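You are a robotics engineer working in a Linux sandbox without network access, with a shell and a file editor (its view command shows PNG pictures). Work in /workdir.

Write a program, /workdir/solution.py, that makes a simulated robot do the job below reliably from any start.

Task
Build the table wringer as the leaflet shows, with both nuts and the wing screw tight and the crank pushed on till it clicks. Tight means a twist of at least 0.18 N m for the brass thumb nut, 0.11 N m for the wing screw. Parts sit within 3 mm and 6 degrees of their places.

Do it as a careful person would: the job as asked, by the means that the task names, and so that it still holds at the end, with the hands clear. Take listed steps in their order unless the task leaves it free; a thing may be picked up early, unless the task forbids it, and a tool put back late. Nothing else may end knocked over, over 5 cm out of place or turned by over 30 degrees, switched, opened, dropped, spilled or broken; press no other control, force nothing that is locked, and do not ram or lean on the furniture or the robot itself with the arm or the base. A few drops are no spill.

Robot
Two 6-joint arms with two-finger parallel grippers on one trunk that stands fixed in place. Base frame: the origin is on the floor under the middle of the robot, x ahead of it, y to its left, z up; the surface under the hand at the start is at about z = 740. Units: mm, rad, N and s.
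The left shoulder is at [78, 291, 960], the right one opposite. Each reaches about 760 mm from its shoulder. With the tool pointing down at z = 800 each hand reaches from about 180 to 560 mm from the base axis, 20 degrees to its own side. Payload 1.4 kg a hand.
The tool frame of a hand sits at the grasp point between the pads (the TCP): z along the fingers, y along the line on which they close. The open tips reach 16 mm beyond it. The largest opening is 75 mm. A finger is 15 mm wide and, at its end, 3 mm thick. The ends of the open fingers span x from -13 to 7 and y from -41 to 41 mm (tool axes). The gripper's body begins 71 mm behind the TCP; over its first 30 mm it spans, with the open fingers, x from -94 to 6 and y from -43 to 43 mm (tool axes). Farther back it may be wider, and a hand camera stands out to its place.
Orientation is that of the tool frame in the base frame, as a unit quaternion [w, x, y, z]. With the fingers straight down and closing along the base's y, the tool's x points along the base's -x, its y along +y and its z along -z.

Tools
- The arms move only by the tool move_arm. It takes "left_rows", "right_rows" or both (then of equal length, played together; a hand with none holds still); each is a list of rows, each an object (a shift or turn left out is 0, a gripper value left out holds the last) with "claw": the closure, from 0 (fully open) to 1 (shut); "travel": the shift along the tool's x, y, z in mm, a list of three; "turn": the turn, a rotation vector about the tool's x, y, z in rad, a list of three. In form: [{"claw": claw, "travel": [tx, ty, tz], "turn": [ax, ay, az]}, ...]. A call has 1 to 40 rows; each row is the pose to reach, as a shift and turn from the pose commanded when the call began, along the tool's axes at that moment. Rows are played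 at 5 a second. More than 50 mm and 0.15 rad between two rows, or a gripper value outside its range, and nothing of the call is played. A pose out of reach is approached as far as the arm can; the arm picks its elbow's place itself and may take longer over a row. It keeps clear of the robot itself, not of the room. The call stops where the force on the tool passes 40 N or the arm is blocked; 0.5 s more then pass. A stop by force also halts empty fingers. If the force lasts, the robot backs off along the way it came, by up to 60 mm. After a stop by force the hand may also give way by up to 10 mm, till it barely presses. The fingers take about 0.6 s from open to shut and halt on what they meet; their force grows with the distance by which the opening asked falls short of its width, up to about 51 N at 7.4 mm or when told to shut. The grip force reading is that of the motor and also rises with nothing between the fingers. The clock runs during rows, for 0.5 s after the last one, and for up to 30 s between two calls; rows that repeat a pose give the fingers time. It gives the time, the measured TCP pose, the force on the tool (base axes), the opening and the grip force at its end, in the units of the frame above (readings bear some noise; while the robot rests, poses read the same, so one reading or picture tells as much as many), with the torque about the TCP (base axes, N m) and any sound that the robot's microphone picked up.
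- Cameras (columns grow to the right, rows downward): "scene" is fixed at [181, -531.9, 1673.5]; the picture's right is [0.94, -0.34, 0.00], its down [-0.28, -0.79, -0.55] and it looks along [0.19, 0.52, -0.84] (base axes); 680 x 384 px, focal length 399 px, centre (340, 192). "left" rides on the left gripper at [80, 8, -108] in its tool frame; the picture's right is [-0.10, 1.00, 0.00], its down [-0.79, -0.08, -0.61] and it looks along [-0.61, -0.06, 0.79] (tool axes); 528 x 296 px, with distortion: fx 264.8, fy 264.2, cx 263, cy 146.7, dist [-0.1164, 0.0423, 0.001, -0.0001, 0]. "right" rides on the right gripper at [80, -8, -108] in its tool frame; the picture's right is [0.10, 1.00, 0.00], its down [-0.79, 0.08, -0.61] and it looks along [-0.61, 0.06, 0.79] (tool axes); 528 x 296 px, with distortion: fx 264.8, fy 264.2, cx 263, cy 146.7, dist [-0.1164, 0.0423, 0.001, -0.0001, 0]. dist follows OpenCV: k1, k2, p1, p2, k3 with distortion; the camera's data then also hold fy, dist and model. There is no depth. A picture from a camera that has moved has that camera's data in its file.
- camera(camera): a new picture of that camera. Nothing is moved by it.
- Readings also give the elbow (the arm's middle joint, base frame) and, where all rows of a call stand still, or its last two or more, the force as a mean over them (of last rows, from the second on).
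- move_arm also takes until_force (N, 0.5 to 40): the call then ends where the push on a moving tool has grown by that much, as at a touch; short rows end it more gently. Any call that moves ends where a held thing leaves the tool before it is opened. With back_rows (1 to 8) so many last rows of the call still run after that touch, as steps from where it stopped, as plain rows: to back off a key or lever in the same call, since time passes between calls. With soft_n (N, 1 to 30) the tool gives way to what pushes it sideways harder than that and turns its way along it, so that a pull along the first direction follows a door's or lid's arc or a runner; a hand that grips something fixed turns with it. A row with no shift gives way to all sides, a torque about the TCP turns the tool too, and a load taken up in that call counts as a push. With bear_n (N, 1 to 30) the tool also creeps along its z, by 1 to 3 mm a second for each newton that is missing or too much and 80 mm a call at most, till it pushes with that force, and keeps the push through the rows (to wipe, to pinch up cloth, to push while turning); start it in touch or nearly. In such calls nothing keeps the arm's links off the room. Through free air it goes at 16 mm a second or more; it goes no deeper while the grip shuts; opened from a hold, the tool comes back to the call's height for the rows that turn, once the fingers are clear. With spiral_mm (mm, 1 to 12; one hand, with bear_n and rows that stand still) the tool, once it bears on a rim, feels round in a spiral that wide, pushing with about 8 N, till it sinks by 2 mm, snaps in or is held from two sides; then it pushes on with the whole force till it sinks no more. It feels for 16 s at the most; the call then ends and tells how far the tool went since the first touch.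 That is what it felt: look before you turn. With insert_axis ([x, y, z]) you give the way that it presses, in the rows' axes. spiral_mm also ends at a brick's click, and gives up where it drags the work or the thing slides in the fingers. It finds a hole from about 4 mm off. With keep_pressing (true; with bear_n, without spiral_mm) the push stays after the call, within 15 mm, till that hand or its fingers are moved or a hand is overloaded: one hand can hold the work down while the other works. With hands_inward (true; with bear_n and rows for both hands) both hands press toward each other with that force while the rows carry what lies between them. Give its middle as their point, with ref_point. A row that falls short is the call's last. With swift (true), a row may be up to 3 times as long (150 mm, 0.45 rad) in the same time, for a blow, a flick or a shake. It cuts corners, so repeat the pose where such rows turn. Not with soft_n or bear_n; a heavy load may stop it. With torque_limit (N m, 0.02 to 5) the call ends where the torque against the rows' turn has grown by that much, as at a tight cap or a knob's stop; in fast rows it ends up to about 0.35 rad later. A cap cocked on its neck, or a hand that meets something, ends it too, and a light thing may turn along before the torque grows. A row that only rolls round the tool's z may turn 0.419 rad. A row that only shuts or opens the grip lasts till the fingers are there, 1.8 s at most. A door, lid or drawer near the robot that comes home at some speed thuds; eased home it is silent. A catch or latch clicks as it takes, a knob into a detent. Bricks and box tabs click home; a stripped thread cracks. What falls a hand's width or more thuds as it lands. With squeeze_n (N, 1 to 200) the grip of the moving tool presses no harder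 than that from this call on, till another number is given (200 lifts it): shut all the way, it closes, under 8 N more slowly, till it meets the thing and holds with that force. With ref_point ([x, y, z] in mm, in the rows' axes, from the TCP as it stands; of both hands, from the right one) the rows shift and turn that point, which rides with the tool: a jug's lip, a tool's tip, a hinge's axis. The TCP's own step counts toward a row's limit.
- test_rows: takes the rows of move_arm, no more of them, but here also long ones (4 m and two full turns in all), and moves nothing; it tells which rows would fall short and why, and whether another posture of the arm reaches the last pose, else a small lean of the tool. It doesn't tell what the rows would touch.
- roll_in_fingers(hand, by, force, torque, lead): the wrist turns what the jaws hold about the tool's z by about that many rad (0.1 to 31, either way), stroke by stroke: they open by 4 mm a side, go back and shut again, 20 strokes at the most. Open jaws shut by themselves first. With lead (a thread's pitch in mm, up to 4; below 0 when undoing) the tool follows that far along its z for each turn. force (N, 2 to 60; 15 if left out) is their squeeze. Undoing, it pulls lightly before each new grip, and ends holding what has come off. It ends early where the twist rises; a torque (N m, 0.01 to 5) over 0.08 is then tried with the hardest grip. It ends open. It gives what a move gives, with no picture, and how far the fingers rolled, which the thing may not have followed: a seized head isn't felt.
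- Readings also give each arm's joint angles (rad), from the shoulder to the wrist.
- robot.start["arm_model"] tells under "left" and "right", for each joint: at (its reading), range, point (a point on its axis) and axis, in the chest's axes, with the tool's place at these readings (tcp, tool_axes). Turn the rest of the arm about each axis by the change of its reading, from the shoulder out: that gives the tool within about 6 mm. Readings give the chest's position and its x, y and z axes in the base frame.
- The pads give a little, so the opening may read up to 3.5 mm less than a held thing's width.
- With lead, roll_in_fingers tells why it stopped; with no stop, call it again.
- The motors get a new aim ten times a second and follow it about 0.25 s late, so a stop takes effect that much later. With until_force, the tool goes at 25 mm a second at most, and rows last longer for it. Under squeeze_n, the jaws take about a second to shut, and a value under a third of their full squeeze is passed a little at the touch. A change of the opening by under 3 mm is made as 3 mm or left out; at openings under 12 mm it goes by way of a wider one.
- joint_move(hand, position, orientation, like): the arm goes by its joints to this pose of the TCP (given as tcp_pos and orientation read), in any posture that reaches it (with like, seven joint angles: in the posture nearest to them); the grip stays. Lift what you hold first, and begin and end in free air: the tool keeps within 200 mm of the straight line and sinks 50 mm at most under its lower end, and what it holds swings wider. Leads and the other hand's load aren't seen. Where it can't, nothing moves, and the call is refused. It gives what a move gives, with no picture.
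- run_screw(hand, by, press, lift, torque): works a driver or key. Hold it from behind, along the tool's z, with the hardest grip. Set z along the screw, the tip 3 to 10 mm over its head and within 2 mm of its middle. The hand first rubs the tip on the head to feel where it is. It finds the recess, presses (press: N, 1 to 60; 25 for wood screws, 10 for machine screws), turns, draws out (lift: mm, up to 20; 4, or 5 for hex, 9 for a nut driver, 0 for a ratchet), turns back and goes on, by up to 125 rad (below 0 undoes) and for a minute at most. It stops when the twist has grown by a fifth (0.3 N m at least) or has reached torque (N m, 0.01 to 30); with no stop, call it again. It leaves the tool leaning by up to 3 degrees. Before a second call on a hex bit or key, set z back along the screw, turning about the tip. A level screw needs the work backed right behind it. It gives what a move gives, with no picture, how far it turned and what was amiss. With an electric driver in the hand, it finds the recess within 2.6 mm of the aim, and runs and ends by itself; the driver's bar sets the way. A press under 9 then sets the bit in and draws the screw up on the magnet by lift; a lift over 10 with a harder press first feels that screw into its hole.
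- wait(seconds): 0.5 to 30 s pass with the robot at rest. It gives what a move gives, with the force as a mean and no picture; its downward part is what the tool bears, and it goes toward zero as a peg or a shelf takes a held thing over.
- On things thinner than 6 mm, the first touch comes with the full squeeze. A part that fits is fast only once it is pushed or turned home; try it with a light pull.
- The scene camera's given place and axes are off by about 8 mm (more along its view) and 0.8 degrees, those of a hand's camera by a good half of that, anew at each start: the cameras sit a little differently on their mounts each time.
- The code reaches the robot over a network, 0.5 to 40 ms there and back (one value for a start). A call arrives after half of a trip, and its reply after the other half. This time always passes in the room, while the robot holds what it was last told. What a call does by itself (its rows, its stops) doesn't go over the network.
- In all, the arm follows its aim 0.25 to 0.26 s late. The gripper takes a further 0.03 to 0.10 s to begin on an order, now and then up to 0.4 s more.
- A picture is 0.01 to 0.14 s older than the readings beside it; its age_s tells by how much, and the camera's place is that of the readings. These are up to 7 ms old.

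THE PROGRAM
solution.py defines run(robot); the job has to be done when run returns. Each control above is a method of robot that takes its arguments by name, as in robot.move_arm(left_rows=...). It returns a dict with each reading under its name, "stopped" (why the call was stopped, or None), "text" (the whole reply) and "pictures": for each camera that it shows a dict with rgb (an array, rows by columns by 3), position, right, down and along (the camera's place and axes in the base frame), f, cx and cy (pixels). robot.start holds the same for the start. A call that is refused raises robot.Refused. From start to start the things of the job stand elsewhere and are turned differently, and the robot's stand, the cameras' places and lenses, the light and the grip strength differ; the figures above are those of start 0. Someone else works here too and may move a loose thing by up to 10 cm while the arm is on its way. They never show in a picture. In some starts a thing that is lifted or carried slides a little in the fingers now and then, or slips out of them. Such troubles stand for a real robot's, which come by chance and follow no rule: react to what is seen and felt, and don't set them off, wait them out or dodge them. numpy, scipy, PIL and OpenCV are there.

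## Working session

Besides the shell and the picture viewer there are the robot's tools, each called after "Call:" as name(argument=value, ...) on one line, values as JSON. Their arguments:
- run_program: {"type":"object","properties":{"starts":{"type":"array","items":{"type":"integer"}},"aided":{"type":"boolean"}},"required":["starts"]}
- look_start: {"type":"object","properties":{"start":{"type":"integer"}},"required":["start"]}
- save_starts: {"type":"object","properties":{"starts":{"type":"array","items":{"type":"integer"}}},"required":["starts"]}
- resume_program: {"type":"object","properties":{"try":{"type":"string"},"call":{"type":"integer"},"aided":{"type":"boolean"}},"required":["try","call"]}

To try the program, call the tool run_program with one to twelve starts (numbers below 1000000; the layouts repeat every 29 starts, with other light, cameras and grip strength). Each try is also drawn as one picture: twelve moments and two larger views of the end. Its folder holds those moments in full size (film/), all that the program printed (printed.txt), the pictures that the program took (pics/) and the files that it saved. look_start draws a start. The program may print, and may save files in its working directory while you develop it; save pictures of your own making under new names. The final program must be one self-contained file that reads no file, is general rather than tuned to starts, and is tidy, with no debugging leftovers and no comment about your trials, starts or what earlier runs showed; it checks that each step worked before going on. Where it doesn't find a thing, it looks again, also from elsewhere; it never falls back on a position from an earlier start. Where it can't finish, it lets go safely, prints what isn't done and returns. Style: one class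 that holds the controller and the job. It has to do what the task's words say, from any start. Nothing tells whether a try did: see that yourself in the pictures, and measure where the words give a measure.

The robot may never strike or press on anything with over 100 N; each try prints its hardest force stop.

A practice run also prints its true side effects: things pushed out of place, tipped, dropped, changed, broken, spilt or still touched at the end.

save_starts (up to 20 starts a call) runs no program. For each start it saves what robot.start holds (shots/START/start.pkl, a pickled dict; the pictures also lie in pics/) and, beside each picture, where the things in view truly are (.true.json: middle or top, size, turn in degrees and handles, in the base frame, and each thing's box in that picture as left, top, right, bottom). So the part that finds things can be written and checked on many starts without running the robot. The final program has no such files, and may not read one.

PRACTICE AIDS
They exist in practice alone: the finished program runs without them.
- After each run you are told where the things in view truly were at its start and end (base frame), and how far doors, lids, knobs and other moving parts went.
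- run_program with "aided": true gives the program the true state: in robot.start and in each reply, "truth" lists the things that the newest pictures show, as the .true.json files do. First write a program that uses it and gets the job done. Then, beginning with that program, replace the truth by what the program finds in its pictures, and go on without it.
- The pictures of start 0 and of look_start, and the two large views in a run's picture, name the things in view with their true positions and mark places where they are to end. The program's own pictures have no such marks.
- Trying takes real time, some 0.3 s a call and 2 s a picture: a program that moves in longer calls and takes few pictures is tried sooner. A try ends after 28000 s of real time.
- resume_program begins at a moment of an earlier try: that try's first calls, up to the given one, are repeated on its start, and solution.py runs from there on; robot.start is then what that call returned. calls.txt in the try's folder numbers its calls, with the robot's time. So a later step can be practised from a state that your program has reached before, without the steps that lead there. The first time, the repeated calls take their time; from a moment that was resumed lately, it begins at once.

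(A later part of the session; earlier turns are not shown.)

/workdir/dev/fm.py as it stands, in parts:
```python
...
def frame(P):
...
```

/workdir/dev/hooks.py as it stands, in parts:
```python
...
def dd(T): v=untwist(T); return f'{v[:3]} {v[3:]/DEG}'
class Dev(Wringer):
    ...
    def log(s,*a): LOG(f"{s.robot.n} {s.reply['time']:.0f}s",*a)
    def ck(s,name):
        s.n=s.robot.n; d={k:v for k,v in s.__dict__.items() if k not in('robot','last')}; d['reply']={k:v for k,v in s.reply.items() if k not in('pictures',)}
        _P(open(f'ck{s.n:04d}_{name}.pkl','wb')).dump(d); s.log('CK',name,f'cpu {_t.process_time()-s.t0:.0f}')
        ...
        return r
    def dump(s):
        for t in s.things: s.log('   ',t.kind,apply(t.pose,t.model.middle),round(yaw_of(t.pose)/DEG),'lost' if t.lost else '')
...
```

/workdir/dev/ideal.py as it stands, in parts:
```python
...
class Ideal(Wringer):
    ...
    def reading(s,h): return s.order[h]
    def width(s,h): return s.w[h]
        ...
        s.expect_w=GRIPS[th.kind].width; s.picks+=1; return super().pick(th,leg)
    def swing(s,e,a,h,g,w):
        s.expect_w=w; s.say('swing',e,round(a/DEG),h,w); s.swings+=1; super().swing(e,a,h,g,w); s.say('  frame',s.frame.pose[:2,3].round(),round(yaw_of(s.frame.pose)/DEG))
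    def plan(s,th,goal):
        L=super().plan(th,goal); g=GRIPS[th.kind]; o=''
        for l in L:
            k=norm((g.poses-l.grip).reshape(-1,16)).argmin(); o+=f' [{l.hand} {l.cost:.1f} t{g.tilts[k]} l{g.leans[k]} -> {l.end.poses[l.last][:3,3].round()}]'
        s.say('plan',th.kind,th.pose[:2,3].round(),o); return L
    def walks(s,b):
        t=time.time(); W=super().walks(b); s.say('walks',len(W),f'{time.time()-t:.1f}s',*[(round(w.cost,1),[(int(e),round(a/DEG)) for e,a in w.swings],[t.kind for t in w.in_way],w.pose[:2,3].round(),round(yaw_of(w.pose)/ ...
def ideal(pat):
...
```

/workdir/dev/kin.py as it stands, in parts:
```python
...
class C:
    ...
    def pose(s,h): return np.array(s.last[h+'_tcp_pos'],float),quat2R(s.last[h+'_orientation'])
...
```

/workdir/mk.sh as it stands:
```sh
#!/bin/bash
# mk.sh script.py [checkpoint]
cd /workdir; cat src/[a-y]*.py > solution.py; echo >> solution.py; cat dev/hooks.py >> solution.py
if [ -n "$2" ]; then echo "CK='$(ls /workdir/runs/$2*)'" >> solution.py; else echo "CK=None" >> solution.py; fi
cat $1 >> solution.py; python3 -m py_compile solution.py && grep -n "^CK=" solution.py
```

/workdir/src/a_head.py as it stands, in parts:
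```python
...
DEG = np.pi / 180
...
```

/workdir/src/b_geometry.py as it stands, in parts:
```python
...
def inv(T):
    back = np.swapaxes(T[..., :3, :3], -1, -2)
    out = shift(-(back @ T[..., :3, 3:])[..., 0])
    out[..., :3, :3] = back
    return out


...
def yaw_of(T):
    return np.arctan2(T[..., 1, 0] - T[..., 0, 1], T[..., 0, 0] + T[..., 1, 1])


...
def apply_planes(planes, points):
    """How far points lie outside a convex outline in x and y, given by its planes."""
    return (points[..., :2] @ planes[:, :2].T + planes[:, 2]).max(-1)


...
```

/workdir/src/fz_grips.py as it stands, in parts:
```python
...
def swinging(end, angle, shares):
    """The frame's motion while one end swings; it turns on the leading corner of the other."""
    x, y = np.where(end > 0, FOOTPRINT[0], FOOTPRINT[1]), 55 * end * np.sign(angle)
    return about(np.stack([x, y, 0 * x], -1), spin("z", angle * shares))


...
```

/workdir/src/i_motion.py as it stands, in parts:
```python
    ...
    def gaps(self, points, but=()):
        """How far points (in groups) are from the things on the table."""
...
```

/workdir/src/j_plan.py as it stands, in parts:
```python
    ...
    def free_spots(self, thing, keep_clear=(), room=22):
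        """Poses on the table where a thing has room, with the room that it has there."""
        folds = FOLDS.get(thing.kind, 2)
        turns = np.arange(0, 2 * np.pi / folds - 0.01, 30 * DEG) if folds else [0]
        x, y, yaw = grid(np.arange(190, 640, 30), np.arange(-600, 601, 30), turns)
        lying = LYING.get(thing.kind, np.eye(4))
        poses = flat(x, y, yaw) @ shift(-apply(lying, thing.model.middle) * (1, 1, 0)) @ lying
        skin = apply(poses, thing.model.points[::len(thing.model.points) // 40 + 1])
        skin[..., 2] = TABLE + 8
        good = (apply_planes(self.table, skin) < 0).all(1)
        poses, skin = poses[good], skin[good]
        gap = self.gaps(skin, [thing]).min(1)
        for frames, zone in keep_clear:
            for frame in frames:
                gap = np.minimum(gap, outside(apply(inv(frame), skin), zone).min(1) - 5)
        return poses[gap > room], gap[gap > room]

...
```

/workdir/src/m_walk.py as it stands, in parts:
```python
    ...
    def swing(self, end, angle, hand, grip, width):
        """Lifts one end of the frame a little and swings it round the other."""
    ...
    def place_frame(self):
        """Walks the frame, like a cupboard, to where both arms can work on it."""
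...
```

```bash
cd /workdir && python3 - <<'EOF'
def sub(f,a,b,n=1):
    t=open(f).read(); assert a in t,(f,a); open(f,'w').write(t.replace(a,b,n))
sub('src/j_plan.py','''        good = (apply_planes(self.table, skin) < 0).all(1)
        poses, skin = poses[good], skin[good]
        gap = self.gaps(skin, [thing]).min(1)
''','''        gap = np.minimum(self.gaps(skin, [thing]), 10 - apply_planes(self.table, skin)).min(1)
''')
sub('dev/hooks.py','''    def dump(s):''','''    def swing(s,e,a,h,g,w):
        want=s.frame.pose@swinging(e,a,1.); s.log('SWING',e,round(a/DEG),h,w,dd(g)); super().swing(e,a,h,g,w); s.log('  frame',s.frame.pose[:2,3],round(yaw_of(s.frame.pose)/DEG),'miss',dd(inv(want)@s.frame.pose)); s.ck('swing')
    def walks(s,b):
        W=super().walks(b); s.log('walks',len(W),*[(round(float(w.cost),1),[(int(e),round(a/DEG)) for e,a in w.swings],[t.kind for t in w.in_way],w.pose[:2,3].round(),round(yaw_of(w.pose)/DEG)) for w in W[:1]]); return W
    def move(s,h,*a,**k):
        r=super().move(h,*a,**k)
        if getattr(s,'verb',0): s.log('    mv',dd(inv(s.order[h])@s.reading(h)),'dz',round((s.reading(h)-s.order[h])[2,3],1),'F',s.reply[h+'_force'],s.reply[h+'_torque'],s.width(h))
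        return r
    def dump(s):''')
EOF
cat > dev/s7.py <<'EOF'
def script(s):
    s.verb=1; s.place_frame(); s.verb=0; s.ck('placed')
EOF
./mk.sh dev/s7.py 023_start58/ck0044
```

```text
2063:CK='/workdir/runs/023_start58/ck0044_survey.pkl'
```

Call:
resume_program(try="023_start58", call=44)

```text
start 58: the program ran to its end; ended at 193 s after 79 calls; force stops 1, the hardest at 46 N; side effects: none; picture: runs/024_start58/film.png
truly, at the start (base frame, mm): wringer frame middle [526.0, 91.0, 849.0], turned 67.0 degrees; drip pan middle [339.0, 459.0, 750.0], turned -113.0 degrees; bronze bearing middle [317.0, 242.0, 751.0], turned -118.0 degrees; pressure block middle [446.0, -363.0, 753.0], turned 83.0 degrees; bronze bearing middle [497.0, 273.0, 751.0], turned -80.0 degrees; pressure block middle [262.0, -145.0, 753.0], turned -23.0 degrees; wooden roller middle [493.0, 433.0, 770.0], turned -11.0 degrees; top roller middle [575.0, 427.0, 770.0], turned 169.0 degrees; leaf spring middle [354.0, 53.0, 750.0], turned -90.0 degrees; top beam middle [294.0, 88.0, 750.0], turned -93.0 degrees; steel collar middle [292.0, -355.0, 746.0], turned 101.0 degrees; feed board middle [471.0, -166.0, 746.0], turned -87.0 degrees; cloth guide middle [267.0, -210.0, 751.0], turned 142.0 degrees; steel collar middle [532.0, -188.0, 746.0], turned -20.0 degrees; feed board middle [597.0, -189.0, 746.0], turned -85.0 degrees; cloth guide middle [489.0, -281.0, 751.0], turned 111.0 degrees
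truly, at the end (base frame, mm): wringer frame middle [377.0, 141.0, 849.0], turned 30.0 degrees; drip pan middle [339.0, 459.0, 750.0], turned -113.0 degrees; bronze bearing middle [317.0, 242.0, 751.0], turned -118.0 degrees; pressure block middle [446.0, -363.0, 753.0], turned 83.0 degrees; bronze bearing middle [410.0, 315.0, 751.0], turned -62.0 degrees; pressure block middle [262.0, -145.0, 753.0], turned -23.0 degrees; wooden roller middle [493.0, 433.0, 770.0], turned -11.0 degrees; top roller middle [575.0, 427.0, 770.0], turned 169.0 degrees; leaf spring middle [237.0, 589.0, 750.0], turned 88.0 degrees; top beam middle [352.0, -438.0, 750.0], turned 178.0 degrees; steel collar middle [292.0, -355.0, 746.0], turned 101.0 degrees; feed board middle [471.0, -166.0, 746.0], turned -87.0 degrees; cloth guide middle [267.0, -210.0, 751.0], turned 142.0 degrees; steel collar middle [532.0, -188.0, 746.0], turned -20.0 degrees; feed board middle [597.0, -189.0, 746.0], turned -85.0 degrees; cloth guide middle [489.0, -281.0, 751.0], turned 111.0 degrees
.py", line 1899, in place_frame
    self.persist(self.clear_away, thing, walk)
    ~~~~~~~~~~~~^^^^^^^^^^^^^^^^^^^^^^^^^^^^^^
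  File "solution.py", line 1975, in persist
    return action(*arguments)
  File "solution.py", line 1884, in clear_away
    self.set_down(thing, self.bring(thing, place))
                         ~~~~~~~~~~^^^^^^^^^^^^^^
  File "solution.py", line 1914, in bring
    self.pick(thing, leg)
    ~~~~~~~~~^^^^^^^^^^^^
  File "solution.py", line 1659, in pick
    raise Setback(f"the {thing.kind} is not where it was")
<run_path>.Setback: the wooden roller is not where it was
```

```bash
cd /workdir && awk '/SWING/{f=1} f||!/ mv /' runs/024_start58/log.txt | cut -c1-200
```

```text
44 55s walks 35 (6.1, [(1, 10), (-1, -50)], ['beam', 'spring', 'bearing'], array([404., 153.]), 29)
44 55s PLAN beam right cost 2.0 tilt 10 lean 0 at [ 0.3  0.  10. ] [292.6 102.  740. ] -> [ 370. -420.  740.] cpu 0.1
47 65s   meas 47 beam share 1.00 n 195 sur 4  [ 0.4 -2.4  1.5] [-0.1 -0.2 -0.3]
50 69s   appr calls 2 miss [-0.5  0.5  1.5] F [-0.8, -0.9, 3.0]
53 73s   load 53 beam share 0.98 n 171 w 53.9 [0.8 0.1 0.7] [-0.   0.1  0.5]
55 79s   load 55 beam share 1.00 n 171 w 53.9 [0.7 0.1 0.8] [-0.   0.1  0.5]
60 84s   meas 60 beam share 0.98 n 195 sur 0  [-0.9 -0.5 -0. ] [ 0.   0.  -0.2]
60 84s PLAN spring left cost 2.0 tilt 10 lean 0 at [ 0.5  0.  16. ] [353.4  69.1 740. ] -> [220. 600. 740.] cpu 0.0
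64 94s   meas 64 spring share 0.98 n 99 sur 1  [-1.4 -1.4  0.3] [-0.1  0.1  0. ]
66 97s   appr calls 1 miss [0.1 0.6 1.5] F [-0.5, -1.7, 2.1]
69 101s   load 69 spring share 1.00 n 70 w 11.5 [-0.1  0.2 -0.4] [-0.7  0.6  0.3]
72 110s   load 72 spring share 0.95 n 71 w 11.5 [0.2 0.1 0.1] [-0.5  1.6  0.5]
77 115s   meas 77 spring share 0.93 n 156 sur 0  [-0.9  0.5  0.3] [-0.  -0.  -0.3]
77 115s PLAN bearing left cost 2.0 tilt 0 lean 0 at [ 0.  0. 15.] [488.6 293.1 740. ] -> [400. 330. 740.] cpu 0.0
80 121s   meas 80 bearing share 0.88 n 121 sur 1  [-0.5 -1.1 -0.2] [-0.1  0.   0.1]
83 126s   appr calls 2 miss [-0.4  1.  -0.5] F [1.4, -0.9, 2.2]
86 129s   load 86 bearing share 0.78 n 96 w 24.6 [-1.  -0.1  0.2] [ 0.  -1.3  0.1]
88 131s   load 88 bearing share 0.77 n 95 w 24.6 [-1.  -0.1  0.4] [ 0.1 -1.2  0.1]
93 136s   meas 93 bearing share 0.86 n 123 sur 1  [ 0.3 -1.6 -0.5] [ 0.  -0.  -0.6]
93 136s SWING 1 10 left 15 [100.   22.2 165.4] [107.3 107.3 -33.8]
96 141s   meas 96 frame share 0.85 n 330 sur 7  [-2.8 -0.1  2. ] [-0.1  0.  -0.2]
97 142s     mv [ 0.7  0.9 -3.4] [-0.3  0.5 -0.7] dz 2.3 F [-0.9, 0.1, 3.0] [0.03, 0.12, 0.07] 39.8
98 144s     mv [-1.8  1.2 -2.5] [-0.2 -0.1 -0.4] dz 3.0 F [-0.4, 0.5, 3.6] [0.05, 0.1, 0.08] 39.8
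99 145s   appr calls 2 miss [0.  0.9 1. ] F [-1.0, 0.6, 3.3]
101 148s     mv [23.4  1.5  8. ] [-1.1  4.2 -2.8] dz -20.5 F [-7.4, -1.7, -25.2] [0.26, -0.57, 0.63] 16.2
102 151s     mv [25.6  1.7  8.3] [-1.2  5.4 -3.3] dz -22.1 F [19.0, -3.7, -20.2] [0.19, 0.03, 0.7] 16.1
103 153s     mv [ 13.    1.6 -10.1] [-1.4  3.8 -3.4] dz 0.1 F [-5.1, 1.0, 16.7] [0.29, 0.36, 0.77] 16.1
106 159s     mv [-1.6  0.9  2.3] [-0.2 -0.7 -0.3] dz -1.0 F [-1.7, 0.1, -3.7] [0.02, -0.1, 0.08] 39.1
107 159s   meas 107 frame share 0.92 n 381 sur 6  [  0.6 -11.6   1.4] [ 0.  -0.   0.8]
107 159s   frame [500.  138.8] 83 miss [ 4.4 10.8  0. ] [0.  0.  4.4]
107 159s CK swing cpu 7
107 159s walks 1 (3.4, [(-1, -50)], [], array([393., 151.]), 33)
107 159s SWING -1 -50 left 15 [-100.    22.2  165.4] [107.3 107.3 -33.8]
109 164s   meas 109 frame share 0.83 n 233 sur 1  [-0.6  1.1  0.7] [-0.   0.1  0. ]
110 165s     mv [ 0.3  0.8 -2. ] [0.2 0.4 0.7] dz 1.4 F [-0.8, 0.1, 2.4] [0.04, 0.11, -0.07] 39.1
111 167s     mv [-1.3 -1.1 -1.5] [0.5 0.  0.4] dz 2.0 F [-0.1, 0.2, 3.6] [0.06, 0.09, -0.12] 39.1
111 167s   appr calls 1 miss [-0. -1.  2.] F [-0.1, 0.2, 3.6]
113 170s     mv [21.7  0.6  9.1] [1.  4.1 1.9] dz -20.2 F [-4.8, 6.8, -26.9] [-0.68, -0.19, -0.47] 16.2
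114 174s     mv [23.4 -2.2  5.4] [ 0.1  5.2 -0. ] dz -18.5 F [12.7, -8.7, -21.5] [-0.34, 0.23, -0.42] 16.0
115 176s   > move_arm stopped in row 9 (left hand): the force on the tool passed its limit at 46 N (the readings are from after the stop); the commanded pose is now the measured one | left joints allo
115 176s     mv [0. 0. 0.] [0. 0. 0.] dz 0.0 F [-9.8, 5.6, 11.2] [-0.11, -0.72, 0.13] 16.0
118 182s     mv [0.8 1.4 5.2] [ 0.   0.1 -0.2] dz -4.8 F [0.2, 0.0, -4.3] [-0.02, -0.12, 0.0] 38.9
119 182s   meas 119 frame share 0.86 n 265 sur 3  [  2.  -10.4   1.3] [-0.1 -0.   0.1]
119 182s   frame [378.1 161.9] 32 miss [-6.5 17.3  0. ] [ 0.  0. -1.]
119 182s CK swing cpu 9
119 182s PLAN wooden roller left cost 2.6 tilt 0 lean 0 at [ 0.  0. -5.] [485.5 461.6 770. ] -> [470.7 600.  770. ] cpu 0.2
123 193s   meas 123 wooden roller share 0.33 n 51 sur 4 BAD [ 0.3 -3.2 -0.7] [-0.1 -0.1  0.1]
Traceback (most recent call last):
  File "solution.py", line 2060, in run
    try: script(s)
         ~~~~~~^^^
  File "solution.py", line 2065, in script
    s.verb=1; s.place_frame(); s.verb=0; s.ck('placed')
              ~~~~~~~~~~~~~^^
  File "solution.py", line 1899, in place_frame
    self.persist(self.clear_away, thing, walk)
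    ~~~~~~~~~~~~^^^^^^^^^^^^^^^^^^^^^^^^^^^^^^
  File "solution.py", line 1975, in persist
    return action(*arguments)
  File "solution.py", line 1884, in clear_away
    self.set_down(thing, self.bring(thing, place))
                         ~~~~~~~~~~^^^^^^^^^^^^^^
  File "solution.py", line 1914, in bring
    self.pick(thing, leg)
    ~~~~~~~~~^^^^^^^^^^^^
  File "solution.py", line 1659, in pick
    raise Setback(f"the {thing.kind} is not where it was")
<run_path>.Setback: the wooden roller is not where it was

123 193s CK crash cpu 13
```

```bash
cd /workdir; ls -la tmp/fmap3*; pgrep -fa fmap3 | head -3; ls runs/024_start58 runs/024_start58/ov | tr '\n' ' '; grep "^115" runs/024_start58/log.txt | cut -c1-500
```

```text
-rw-r--r-- 1 agent agent       0 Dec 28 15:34 tmp/fmap3.log
-rw-r--r-- 1 agent agent 1095849 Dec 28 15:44 tmp/fmap3.pkl
runs/024_start58: calls.txt ck0107_swing.pkl ck0119_swing.pkl ck0123_crash.pkl film film.png log.txt ov pics printed.txt solution.py  runs/024_start58/ov: 0047.jpg 0047.pkl 0053.jpg 0053.pkl 0055.jpg 0055.pkl 0060.jpg 0060.pkl 0064.jpg 0064.pkl 0069.jpg 0069.pkl 0072.jpg 0072.pkl 0077.jpg 0077.pkl 0080.jpg 0080.pkl 0086.jpg 0086.pkl 0088.jpg 0088.pkl 0093.jpg 0093.pkl 0096.jpg 0096.pkl 0107.jpg 0107.pkl 0109.jpg 0109.pkl 0119.jpg 0119.pkl 0123.jpg 0123.pkl 115 176s   > move_arm stopped in row 9 (left hand): the force on the tool passed its limit at 46 N (the readings are from after the stop); the commanded pose is now the measured one | left joints allow a turn about the tool's z of: [1.745, -2.618] stops so far: 1, the hardest at 46 N stopped in row 9 (left hand): the force on the tool passed its limit at 46 N (the readings are from after the stop); the commanded pose is now the measured one
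115 176s     mv [0. 0. 0.] [0. 0. 0.] dz 0.0 F [-9.8, 5.6, 11.2] [-0.11, -0.72, 0.13] 16.0
```

View /workdir/runs/024_start58/ov/0123.jpg

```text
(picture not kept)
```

```bash
cd /workdir && wc -l src/*.py && cat src/a_head.py src/b_geometry.py src/c_arm.py
```

```text
    28 src/a_head.py
    94 src/b_geometry.py
   125 src/c_arm.py
   123 src/d_shapes.py
   106 src/e_parts.py
   311 src/f_picture.py
   100 src/fz_grips.py
    97 src/g_filter.py
   141 src/h_find.py
   201 src/i_motion.py
   127 src/j_plan.py
   178 src/k_survey.py
    99 src/l_hands.py
   177 src/m_walk.py
    68 src/n_job.py
  1975 total
"""Builds the table wringer with two soft arms and their hand cameras.

Every part has a solid model. Models are fitted to the edges in the pictures, and one Kalman
filter keeps both the places of the things and the errors of the arms. Grips and paths are
chosen by checking reach and clearance against the same models. Units are mm, rad, N and s.
"""
from functools import lru_cache
from itertools import product
from types import SimpleNamespace as Record

import cv2
import numpy as np
from scipy.ndimage import map_coordinates
from scipy.sparse.csgraph import dijkstra
from scipy.spatial.transform import Rotation

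DEG = np.pi / 180
TABLE = 740.0
HANDS = ("left", "right")
SIDE = {"left": 1, "right": -1}
OTHER = {"left": "right", "right": "left"}
OPEN = 75.0


class Setback(Exception):
    """A step went wrong, and may be tried again."""


# ---------------------------------------------------------------------------------------------
# Poses are 4 x 4 matrices; all of these functions also take stacks of them.

def shift(x, y=None, z=None):
    p = np.asarray(x, float) if y is None else np.stack(np.broadcast_arrays(x, y, z), -1)
    T = np.tile(np.eye(4), p.shape[:-1] + (1, 1))
    T[..., :3, 3] = p
    return T


def spin(axis, angle):
    i, j = {"x": (1, 2), "y": (2, 0), "z": (0, 1)}[axis]
    T = np.tile(np.eye(4), np.shape(angle) + (1, 1))
    T[..., i, i] = T[..., j, j] = np.cos(angle)
    T[..., j, i] = np.sin(angle)
    T[..., i, j] = -np.sin(angle)
    return T


def twist(v):
    """The pose with the shift v[:3] and the rotation vector v[3:]."""
    v = np.array(v, float)
    T = shift(v[..., :3])
    turn = Rotation.from_rotvec(v[..., 3:].reshape(-1, 3))
    T[..., :3, :3] = turn.as_matrix().reshape(v.shape[:-1] + (3, 3))
    return T


def untwist(T):
    turn = Rotation.from_matrix(T[..., :3, :3].reshape(-1, 3, 3)).as_rotvec()
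    return np.concatenate([T[..., :3, 3], turn.reshape(T.shape[:-2] + (3,))], -1)


def inv(T):
    back = np.swapaxes(T[..., :3, :3], -1, -2)
    out = shift(-(back @ T[..., :3, 3:])[..., 0])
    out[..., :3, :3] = back
    return out


def apply(T, points):
    points = np.asarray(points, float)
    if points.ndim == 1:
        return T[..., :3, :3] @ points + T[..., :3, 3]
    return points @ np.swapaxes(T[..., :3, :3], -1, -2) + T[..., None, :3, 3]


def norm(v):
    return np.linalg.norm(v, axis=-1)


def unit(v):
    return np.asarray(v, float) / np.maximum(norm(v), 1e-9)[..., None]


def wrap(angle, period=2 * np.pi):
    return (angle + period / 2) % period - period / 2


def yaw_of(T):
    return np.arctan2(T[..., 1, 0] - T[..., 0, 1], T[..., 0, 0] + T[..., 1, 1])


def flat(x, y, yaw, z=TABLE):
    return shift(x, y, z) @ spin("z", yaw)


def about(point, turn):
    """The motion that turns by `turn` about a point."""
    return shift(point) @ turn @ shift(-np.asarray(point, float))


def between(A, B, steps):
    """Poses on the straight way from A to B, without A."""
    return A @ twist(np.outer(np.arange(1, steps + 1) / steps, untwist(inv(A) @ B)))


def apply_planes(planes, points):
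    """How far points lie outside a convex outline in x and y, given by its planes."""
    return (points[..., :2] @ planes[:, :2].T + planes[:, 2]).max(-1)


def outside(points, zone):
    """How far points lie outside a rectangle (x from, x to, half its width in y)."""
    x, y = points[..., 0], points[..., 1]
    dx, dy = np.maximum(zone[0] - x, x - zone[1]), abs(y) - zone[2]
    return np.where((dx > 0) & (dy > 0), np.hypot(dx, dy), np.maximum(dx, dy))


def grid(*axes):
    """All combinations of the given values, one array for each axis."""
    return [a.ravel() for a in np.meshgrid(*axes, indexing="ij")]


# ---------------------------------------------------------------------------------------------
# The arm. Its six angles are: turret, shoulder, elbow, wrist pitch, wrist yaw and roll.

DOWN = np.diag([-1.0, 1.0, -1.0, 1.0])
WRIST_TO_TCP = np.array([-44.0, 0.0, -166.3])
UPPER_ARM, FOREARM, FOREARM_BEND = 264.0, np.hypot(245, 60), np.arctan2(60, 245)
LINK_MASSES = ((1.3, (0, 0, 140)), (1.0, (130, 0, 50)), (0.45, (10, 0, -55)),
               (0.4, (0, 0, -20)), (0.7, (-10, 0, -90)))

# The errors of an arm that the filter estimates, and how large they may be at first.
OFFSET, LOCAL, FLEX, STAND, TOOL = (slice(0, 6), slice(6, 12), slice(12, 16), slice(16, 21),
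                                    slice(21, 26))
ARM_SPREAD = np.r_[np.array([1.2, 1.2, 1.2, 2.2, 2.2, 2.2]) * DEG, [0.1 * DEG] * 6,
                   np.array([0.1, 0.1, 0.3, 0.5]) * DEG, [7, 7, 5, 0.7 * DEG, 0.7 * DEG],
                   [1, 1, 1, 0.2 * DEG, 0.2 * DEG]]
ARM_USUAL = np.r_[np.zeros(12), np.array([0.05, 0.05, 0.3, 1.0]) * DEG, np.zeros(10)]


def shoulder(hand):
    return np.array([60.0, 300.0 * SIDE[hand], 960.0])


def links(hand, q):
    """The poses of the five links beyond the turret."""
    q = np.moveaxis(q, -1, 0)
    upper = shift(shoulder(hand)) @ spin("z", q[0]) @ shift(20, 0, 0) @ spin("y", q[1])
    fore = upper @ shift(0, 0, UPPER_ARM) @ spin("y", q[2] - np.pi / 2)
    pitch = fore @ shift(245, 0, 60) @ spin("y", q[3] - np.pi / 2)
    yaw = pitch @ shift(0, 0, -74) @ spin("x", q[4])
    return [upper, fore, pitch, yaw, yaw @ spin("z", q[5])]


def forward(hand, q):
    return links(hand, q)[-1] @ shift(WRIST_TO_TCP) @ DOWN


def inverse(hand, T):
    """The angles for a tool pose, and how far they stay from their limits (below 0: too far)."""
    M = (T @ DOWN)[..., :3, :3]
    wrist = T[..., :3, 3] - M @ WRIST_TO_TCP - shoulder(hand)
    turret = np.arctan2(wrist[..., 1], wrist[..., 0])
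    N = spin("z", -turret)[..., :3, :3] @ M
    yaw = -np.arcsin(np.clip(N[..., 1, 2], -1, 1))
    lean = np.arctan2(N[..., 0, 2], N[..., 2, 2])
    roll = np.arctan2(N[..., 1, 0], N[..., 1, 1])
    out = norm(wrist[..., :2]) - 20 + 74 * np.sin(lean)
    up = wrist[..., 2] + 74 * np.cos(lean)
    span = np.hypot(out, up)
    bend = np.arccos(np.clip((span ** 2 - UPPER_ARM ** 2 - FOREARM ** 2)
                             / (2 * UPPER_ARM * FOREARM), -1, 1))
    lift = np.arctan2(out, up) - np.arctan2(FOREARM * np.sin(bend),
                                            UPPER_ARM + FOREARM * np.cos(bend))
    elbow = bend + FOREARM_BEND
    pitch = lean + np.pi - lift - elbow
    margin = np.min([1.536 - abs(pitch), 1.536 - abs(yaw), 2.059 - abs(roll), lift + 1.2,
                     2.059 - lift, 2.9 - elbow, 1.7 - abs(turret),
                     (UPPER_ARM + FOREARM - span) / 150], 0)
    return np.stack([turret, lift, elbow, pitch, yaw, roll], -1), margin


def joint_span(a, b):
    """Roughly how far the hand goes between two postures."""
    return norm((a - b) * (330, 330, 300, 200, 170, 120))


def true_tool(hand, q, errors):
    """Where the tool truly is when the joints read q."""
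    frames = links(hand, q)
    torques = []
    for joint, axis in enumerate((1, 1, 1, 0)):
        lever = sum(mass * (apply(T, centre) - frames[joint][..., :3, 3])
                    for T, (mass, centre) in zip(frames[joint:], LINK_MASSES[joint:]))
        torques.append((np.cross(lever, [0, 0, -9.81e-3]) * frames[joint][..., :3, axis]).sum(-1))
    bent = q + errors[..., OFFSET] + errors[..., LOCAL]
    bent[..., 1:5] += errors[..., FLEX] * np.stack(torques, -1)
    none = np.zeros(errors.shape[:-1] + (1,))
    stand = about(shoulder(hand), twist(np.concatenate([errors[..., STAND], none], -1)))
    return stand @ forward(hand, bent) @ twist(np.concatenate([errors[..., TOOL], none], -1))


def pointing(hand, x, y, z, yaw, tilt):
    """A tool pose; y and the yaw (degrees) count toward the hand's own side."""
    return flat(x, y * SIDE[hand], yaw * SIDE[hand] * DEG, z) @ spin("y", -tilt * DEG) @ DOWN


PARKED = {hand: pointing(hand, 220, 520, 1020, 40, 10) for hand in HANDS}

# Cuts through a finger: place along the tool's z, reach along its -x, thickness.
FINGER = np.array([(16, -4.5, 2.8), (1, -17, 5.3), (-12, -29, 7.5), (-30, -48, 14.5),
                   (-50, -90, 23), (-65, -94, 29)])
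FINGER_BACK = 6.5
CAMERA_MOUNT = {"left": (79.8, 7.9, -108.2, -0.4969, -0.5472, 1.602),
                "right": (79.8, -7.8, -107.0, -0.5339, -0.4835, 1.4159)}


def finger_cuts(width, side):
    """The four corners of each cut through one finger."""
    return np.array([[(x, side * (width / 2 + y), z) for x in (reach, FINGER_BACK) for y in (0, t)]
                     for z, reach, t in FINGER])


@lru_cache(None)
def hand_balls(hand, width):
    """The hand as balls (x, y, z, radius) in the tool's axes."""
    balls = []
    for z in (14.6, 10, 5, 0, -5, -11, -17, -24, -31, -39, -48, -56):
        reach, thick = (np.interp(-z, -FINGER[:, 0], FINGER[:, k]) for k in (1, 2))
        r = min(thick / 2, 9)
        for x in np.linspace(reach + r, FINGER_BACK - r, int((FINGER_BACK - reach) / (r + 2)) + 1):
            for y in {r, thick - r}:
                balls += [(x, side * (width / 2 + y), z, r) for side in (1, -1)]
    balls += [(x, y, z, 9) for x in np.linspace(-85, -2, 7) for y in np.linspace(-40, 40, 7)
              for z in (-66, -78)]
    balls += [(-44, 0, z, 33) for z in (-105, -130, -155, -180)]
    eye = 8 * SIDE[hand]
    balls += [(x, eye * x / 80, -117, 9) for x in (0, 15, 30, 45, 60, 72)]
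    balls.append((87, eye, -117, 21))
    return np.array(balls)


# Balls round the forearm and the wrist: link, centre and radius.
ARM_BALLS = [(1, (x, 0, 60), 38) for x in (40, 90, 140, 195, 245)] + [
    (2, (0, 0, -35), 36), (2, (0, 0, -74), 36), (2, (35, 0, -74), 33), (2, (62, 0, -74), 33)]
```

```bash
cd /workdir && cat src/d_shapes.py src/e_parts.py
```

```text
# ---------------------------------------------------------------------------------------------
# Solid models, made of convex pieces that are drawn out along an axis.

AXES = {"z": np.eye(3), "x": np.array([[0, 0, 1.0], [1, 0, 0], [0, 1, 0]]),
        "y": np.array([[1.0, 0, 0], [0, 0, 1], [0, 1, 0]])}


def prism(outline, axis, low, high, stuff):
    """A convex outline, given in the two other axes, drawn out from low to high."""
    A, (low, high) = AXES[axis], sorted((low, high))
    a, b = (np.c_[outline, np.full(len(outline), end)] @ A.T for end in (low, high))
    N = unit(np.cross(np.roll(a, -1, 0) - a, A[:, 2]))
    N *= np.sign(((a - a.mean(0)) * N).sum(1))[:, None]
    planes = np.r_[np.c_[N, (N * a).sum(1)], [np.r_[A[:, 2], high], np.r_[-A[:, 2], -low]]]
    lines = np.r_[np.stack([a, np.roll(a, -1, 0)], 1), np.stack([b, np.roll(b, -1, 0)], 1),
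                  np.stack([a, b], 1)]
    return Record(planes=planes, lines=lines, round=None, stuff=stuff, corners=np.r_[a, b])


def box(x0, x1, y0, y1, z0, z1, stuff):
    return prism([(x0, y0), (x1, y0), (x1, y1), (x0, y1)], "z", z0, z1, stuff)


def rod(centre, axis, low, high, radius, stuff, end_radius=None):
    """A cylinder, or a cone if its radius at the high end differs."""
    A, r0, r1 = AXES[axis], radius, end_radius or radius
    a, b = A @ (*centre, low), A @ (*centre, high)
    t = np.arange(24) * 15 * DEG
    out = np.c_[np.cos(t), np.sin(t), 0 * t] @ A.T
    N = unit(out + A[:, 2] * (r0 - r1) / (high - low))
    planes = np.r_[np.c_[N, (N * (a + out * r0 * 0.996)).sum(1)],
                   [np.r_[A[:, 2], high], np.r_[-A[:, 2], -low]]]
    return Record(planes=planes, lines=[], round=(a, b, r0, r1, A), stuff=stuff,
                  corners=np.r_[a + out * r0, b + out * r1])


def hole(centre, z, radius):
    return rod(centre, "z", z - 0.01, z + 0.02, radius, "hole")


def along(a, b, step):
    """Evenly spaced points of a line, and its direction at each."""
    count = int(norm(b - a) / step + 0.43)
    return (a + np.outer((np.arange(count) + 0.5) / max(count, 1), b - a),
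            np.tile(unit(b - a), (count, 1)))


def solid(pieces, step=3.0):
    edges = [along(a, b, step) for piece in pieces for a, b in piece.lines]
    for a, b, r0, r1, A in (piece.round for piece in pieces if piece.round):
        for centre, r in ((a, r0), (b, r1)):
            count = max(12, int(2 * np.pi * r / step))
            t = (np.arange(count) + 0.3) * 2 * np.pi / count
            edges.append((centre + r * np.c_[np.cos(t), np.sin(t), 0 * t] @ A.T,
                          np.c_[-np.sin(t), np.cos(t), 0 * t] @ A.T))
    middles = np.array([(p.corners.max(0) + p.corners.min(0)) / 2 for p in pieces])
    corners = np.concatenate([p.corners for p in pieces])
    low, high = corners.min(0), corners.max(0)
    return Record(pieces=pieces, step=step, corners=corners, low=low, high=high,
                  middle=(low + high) / 2, radius=norm(high - low) / 2, field=None,
                  points=np.concatenate([e[0] for e in edges]),
                  directions=np.concatenate([e[1] for e in edges]),
                  stuffs=np.array([p.stuff for p in pieces] + [""]), middles=middles,
                  radii=np.array([norm(p.corners - m).max() for p, m in zip(pieces, middles)]))


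def edge_points(model, eye):
    """Points and directions of all edges, with the outlines of round pieces as seen from eye."""
    edges = [(model.points, model.directions)]
    for a, b, r0, r1, A in (piece.round for piece in model.pieces if piece.round):
        e = (eye - a) @ A
        cosine = (r0 + (r1 - r0) * e[2] / norm(b - a)) / max(np.hypot(e[0], e[1]), 1e-6)
        for side in (1, -1) if abs(cosine) < 1 else ():
            t = np.arctan2(e[1], e[0]) + side * np.arccos(cosine)
            out = A @ (np.cos(t), np.sin(t), 0)
            edges.append(along(a + out * r0, b + out * r1, model.step))
    return np.concatenate([e[0] for e in edges]), np.concatenate([e[1] for e in edges])


def cast(model, eye, rays):
    """For each ray the depth of its first hit (in ray lengths), the stuff and the normal there."""
    depth, first = np.full(len(rays), np.inf), np.full(len(rays), -1)
    normals = np.zeros((len(rays), 3))
    to = model.middles - eye
    near = (to * to).sum(1) - (unit(rays) @ to.T) ** 2 < model.radii ** 2
    for k in np.flatnonzero(near.any(0)):
        i, planes = np.flatnonzero(near[:, k]), model.pieces[k].planes
        slope = rays[i] @ planes[:, :3].T
        slope[abs(slope) < 1e-9] = 1e-9
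        t = (planes[:, 3] - planes[:, :3] @ eye) / slope
        enter = np.where(slope < 0, t, -np.inf)
        t0 = enter.max(1)
        hit = (t0 < np.where(slope > 0, t, np.inf).min(1)) & (t0 > 0) & (t0 < depth[i])
        depth[i[hit]], first[i[hit]] = t0[hit], k
        normals[i[hit]] = planes[enter[hit].argmax(1), :3]
    return depth, model.stuffs[first], normals


FAR = 64.0


def distance(model, points):
    """How far points (in the model's axes) are from it, up to FAR; below 0 inside."""
    cell = 2.5 if model.radius < 200 else 8.0
    origin = model.low - FAR
    if model.field is None:
        size = np.ceil((model.high + FAR - origin) / cell).astype(int) + 1
        model.field = np.full(size, FAR, "f4")
        for piece in model.pieces:
            first = ((piece.corners.min(0) - FAR - origin) / cell).astype(int)
            last = ((piece.corners.max(0) + FAR - origin) / cell).astype(int) + 1
            window = tuple(slice(a, b) for a, b in zip(first, last))
            cells = [(o + cell * i).astype("f4") for o, i in zip(origin, np.ogrid[window])]
            gaps = [sum(n * c for n, c in zip(plane, cells) if abs(n) > 1e-9) - plane[3]
                    for plane in piece.planes]
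            side, end = gaps[0], np.maximum(gaps[-1], gaps[-2])
            for gap in gaps[1:-2]:
                side = np.maximum(side, gap)
            gap = np.where((side > 0) & (end > 0), np.hypot(side, end), np.maximum(side, end))
            model.field[window] = np.minimum(model.field[window], gap)
    return map_coordinates(model.field, ((points - origin) / cell).T, order=1, cval=FAR)


# ---------------------------------------------------------------------------------------------
# The wringer. Its x runs along the rollers to the crank, its front is at -y. The origin of each
# part is in the middle of its underside; that of a roller, crank or screw is on its axis.

SIGNS = (1, -1)
STUDS = ((100.0, -16.5), (-100.0, 16.5))
PIN_X, PIN_Y = 60.0, 57.6


def frame_shape():
    pieces = [box(-124.6, 115, -69.3, 69.3, 1, 12, "green"),
              prism([(-24, 12), (24, 12), (14, 97.7), (-14, 97.7)], "x", -123, -119.4, "red")]
    for stud in STUDS:
        pieces += [rod(stud, "z", 173, 213.5, 3.7, "steel"),
                   rod(stud, "z", 213.5, 217.5, 3.7, "steel", 2.2)]
    for s in SIGNS:
        pieces.append(prism([(-49.3, 12), (49.3, 12), (26.6, 56), (-26.6, 56)], "x",
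                            s * 92.5, s * 107.5, "green"))
        for t in SIGNS:
            pin, tip = (s * PIN_X, t * PIN_Y), 91.5 if t > 0 else 110.5
            post = [(t * 6.9, 56), (t * 26.6, 56), (t * 26.6, 173), (t * 10.8, 173), (t * 6.9, 167.3)]
            pieces += [prism(post, "x", s * 92.5, s * 107.5, "green"),
                       rod(pin, "z", 12, 86, 5.6, "green"), rod(pin, "z", 86, tip, 4, "steel"),
                       rod(pin, "z", tip, tip + 5.4, 4, "steel", 2.8)]
    return solid(pieces, 4)


def slider_shape(core, prongs, stuff):
    """A bearing or pressure block: a core between two flanges, each with two prongs."""
    pieces = [box(-9.2, 9.2, -6, 6, *core, stuff)]
    for s in SIGNS:
        pieces.append(box(s * 9.2, s * 12.6, -14, 14, *core, stuff))
        pieces += [box(s * 9.2, s * 12.6, t * 7.25, t * 14, *prongs, stuff) for t in SIGNS]
    return solid(pieces, 1.5)


def pan_shape():
    floor = [(s * x, t * y) for s, t, order in ((1, 1, 1), (-1, 1, -1), (-1, -1, 1), (1, -1, -1))
             for x, y in ((88.8, 45), (84, 49.9))[::order]]
    pieces = [prism(floor, "z", 0, 2, "white")]
    for s in SIGNS:
        for low, high, stuff in ((0, 19.9, "wall"), (19.9, 20, "rim")):
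            pieces += [box(-84, 84, s * 47.2, s * 49.9, low, high, stuff),
                       box(s * 86.1, s * 88.8, -45, 45, low, high, stuff)]
    return solid(pieces, 4)


def roller_shape(long_end, stuff):
    return solid([rod((0, 0), "x", -85.4, 85.4, 22, stuff), rod((0, 0), "x", -115.6, -85.4, 6, "steel"),
                  rod((0, 0), "x", 85.4, long_end, 6, "steel")])


def spring_shape():
    bow = ((0, 20.6), (20, 19.2), (45, 13.6), (80, 8.3), (117.8, 8.3))
    pieces = [box(s * 115.3, s * 117.8, -6, 6, 0, 5.8, "blue") for s in SIGNS]
    pieces += [prism([(s * a, b), (s * c, d), (s * c, d - 2.5), (s * a, b - 2.5)], "y", -6, 6, "blue")
               for s in SIGNS for (a, b), (c, d) in zip(bow, bow[1:])]
    return solid(pieces)


def screw_shape():
    wing = [(s * x, z) for s in SIGNS
            for x, z in ((22.3, 44), (24.5, 46.2), (24.5, 57), (22.3, 59.2))[::s]]
    return solid([prism(wing, "y", -3.8, 3.8, "black"), rod((0, 0), "z", 40, 57.5, 7.8, "black"),
                  rod((0, 0), "z", 2, 40, 3.85, "steel"), rod((0, 0), "z", 0, 2, 2.3, "steel", 3.85)],
                 1.5)


def crank_shape():
    return solid([rod((0, 0), "x", 0, 21.4, 11.7, "red"), rod((0, 0), "x", -0.02, 0.01, 6.9, "hole"),
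                  box(12.1, 18.4, 9, 65.7, -7.6, 7.6, "red"),
                  rod((60, 0), "x", 18.4, 25.3, 5, "beech", 12), rod((60, 0), "x", 25.3, 65.5, 12, "beech"),
                  rod((60, 0), "x", 65.5, 68.2, 12, "beech", 10.5)], 2)


SHAPES = {
    "frame": frame_shape(),
    "pan": pan_shape(),
    "bearing": slider_shape((0, 16), (16, 22), "brass"),
    "wooden roller": roller_shape(137, "beech"),
    "top roller": roller_shape(115.6, "white"),
    "block": slider_shape((6.3, 26), (0, 6.3), "black"),
    "spring": spring_shape(),
    "beam": solid([box(-114, 114, -27, 27, 0, 16, "red"), rod((0, 0), "z", 16, 20.1, 10.4, "brass"),
                   hole((0, 0), 20.1, 4.45)] + [hole(stud, 16, 4.45) for stud in STUDS]),
    "collar": solid([rod((0, 0), "z", 0, 12, 9.5, "steel"), hole((0, 0), 12, 4.3)], 1.5),
    "nut": solid([rod((0, 0), "z", 5.2, 17, 13.35, "brass"), hole((0, 0), 17, 4.15)], 1.5),
    "screw": screw_shape(),
    "board": solid([box(-80, 80, -25, 25, 0, 12, "wood")]
                   + [hole((s * PIN_X, 0), 12, 4.7) for s in SIGNS]),
    "guide": solid([rod((0, 0), "z", 0, 22, 10.1, "yellow"), hole((0, 0), 22, 4.4)], 1.5),
    "crank": crank_shape(),
    "holder": solid([box(-21.7, 21.7, -21.7, 21.7, 0, 37.5, "wood"), hole((0, 0), 37.5, 4.85)], 2),
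    "cradle": solid([box(-82, 82, -72, 72, 0, 8, "wood")]
                    + [box(-75, 75, s * y - 3, s * y + 3, 8, 15, "wood")
                       for s in SIGNS for y in (21, 61)], 4),
    "leaflet": solid([prism([(0, 5), (150, 265), (152, 264), (2, 4)], "y", -224, 224, "paper")], 8),
}
# How a thing lies on the table, where it does not stand on its origin.
LYING = {"wooden roller": shift(0, 0, 30), "top roller": shift(0, 0, 30), "crank": shift(0, 0, 11.9),
         "screw": shift(0, 40, 7.8) @ spin("x", 90 * DEG)}
# Into how many like sectors a turn about the vertical divides; 0 for round things.
FOLDS = {"frame": 1, "wooden roller": 1, "screw": 1, "crank": 1, "leaflet": 1, "holder": 4,
         "collar": 0, "nut": 0, "guide": 0}
```

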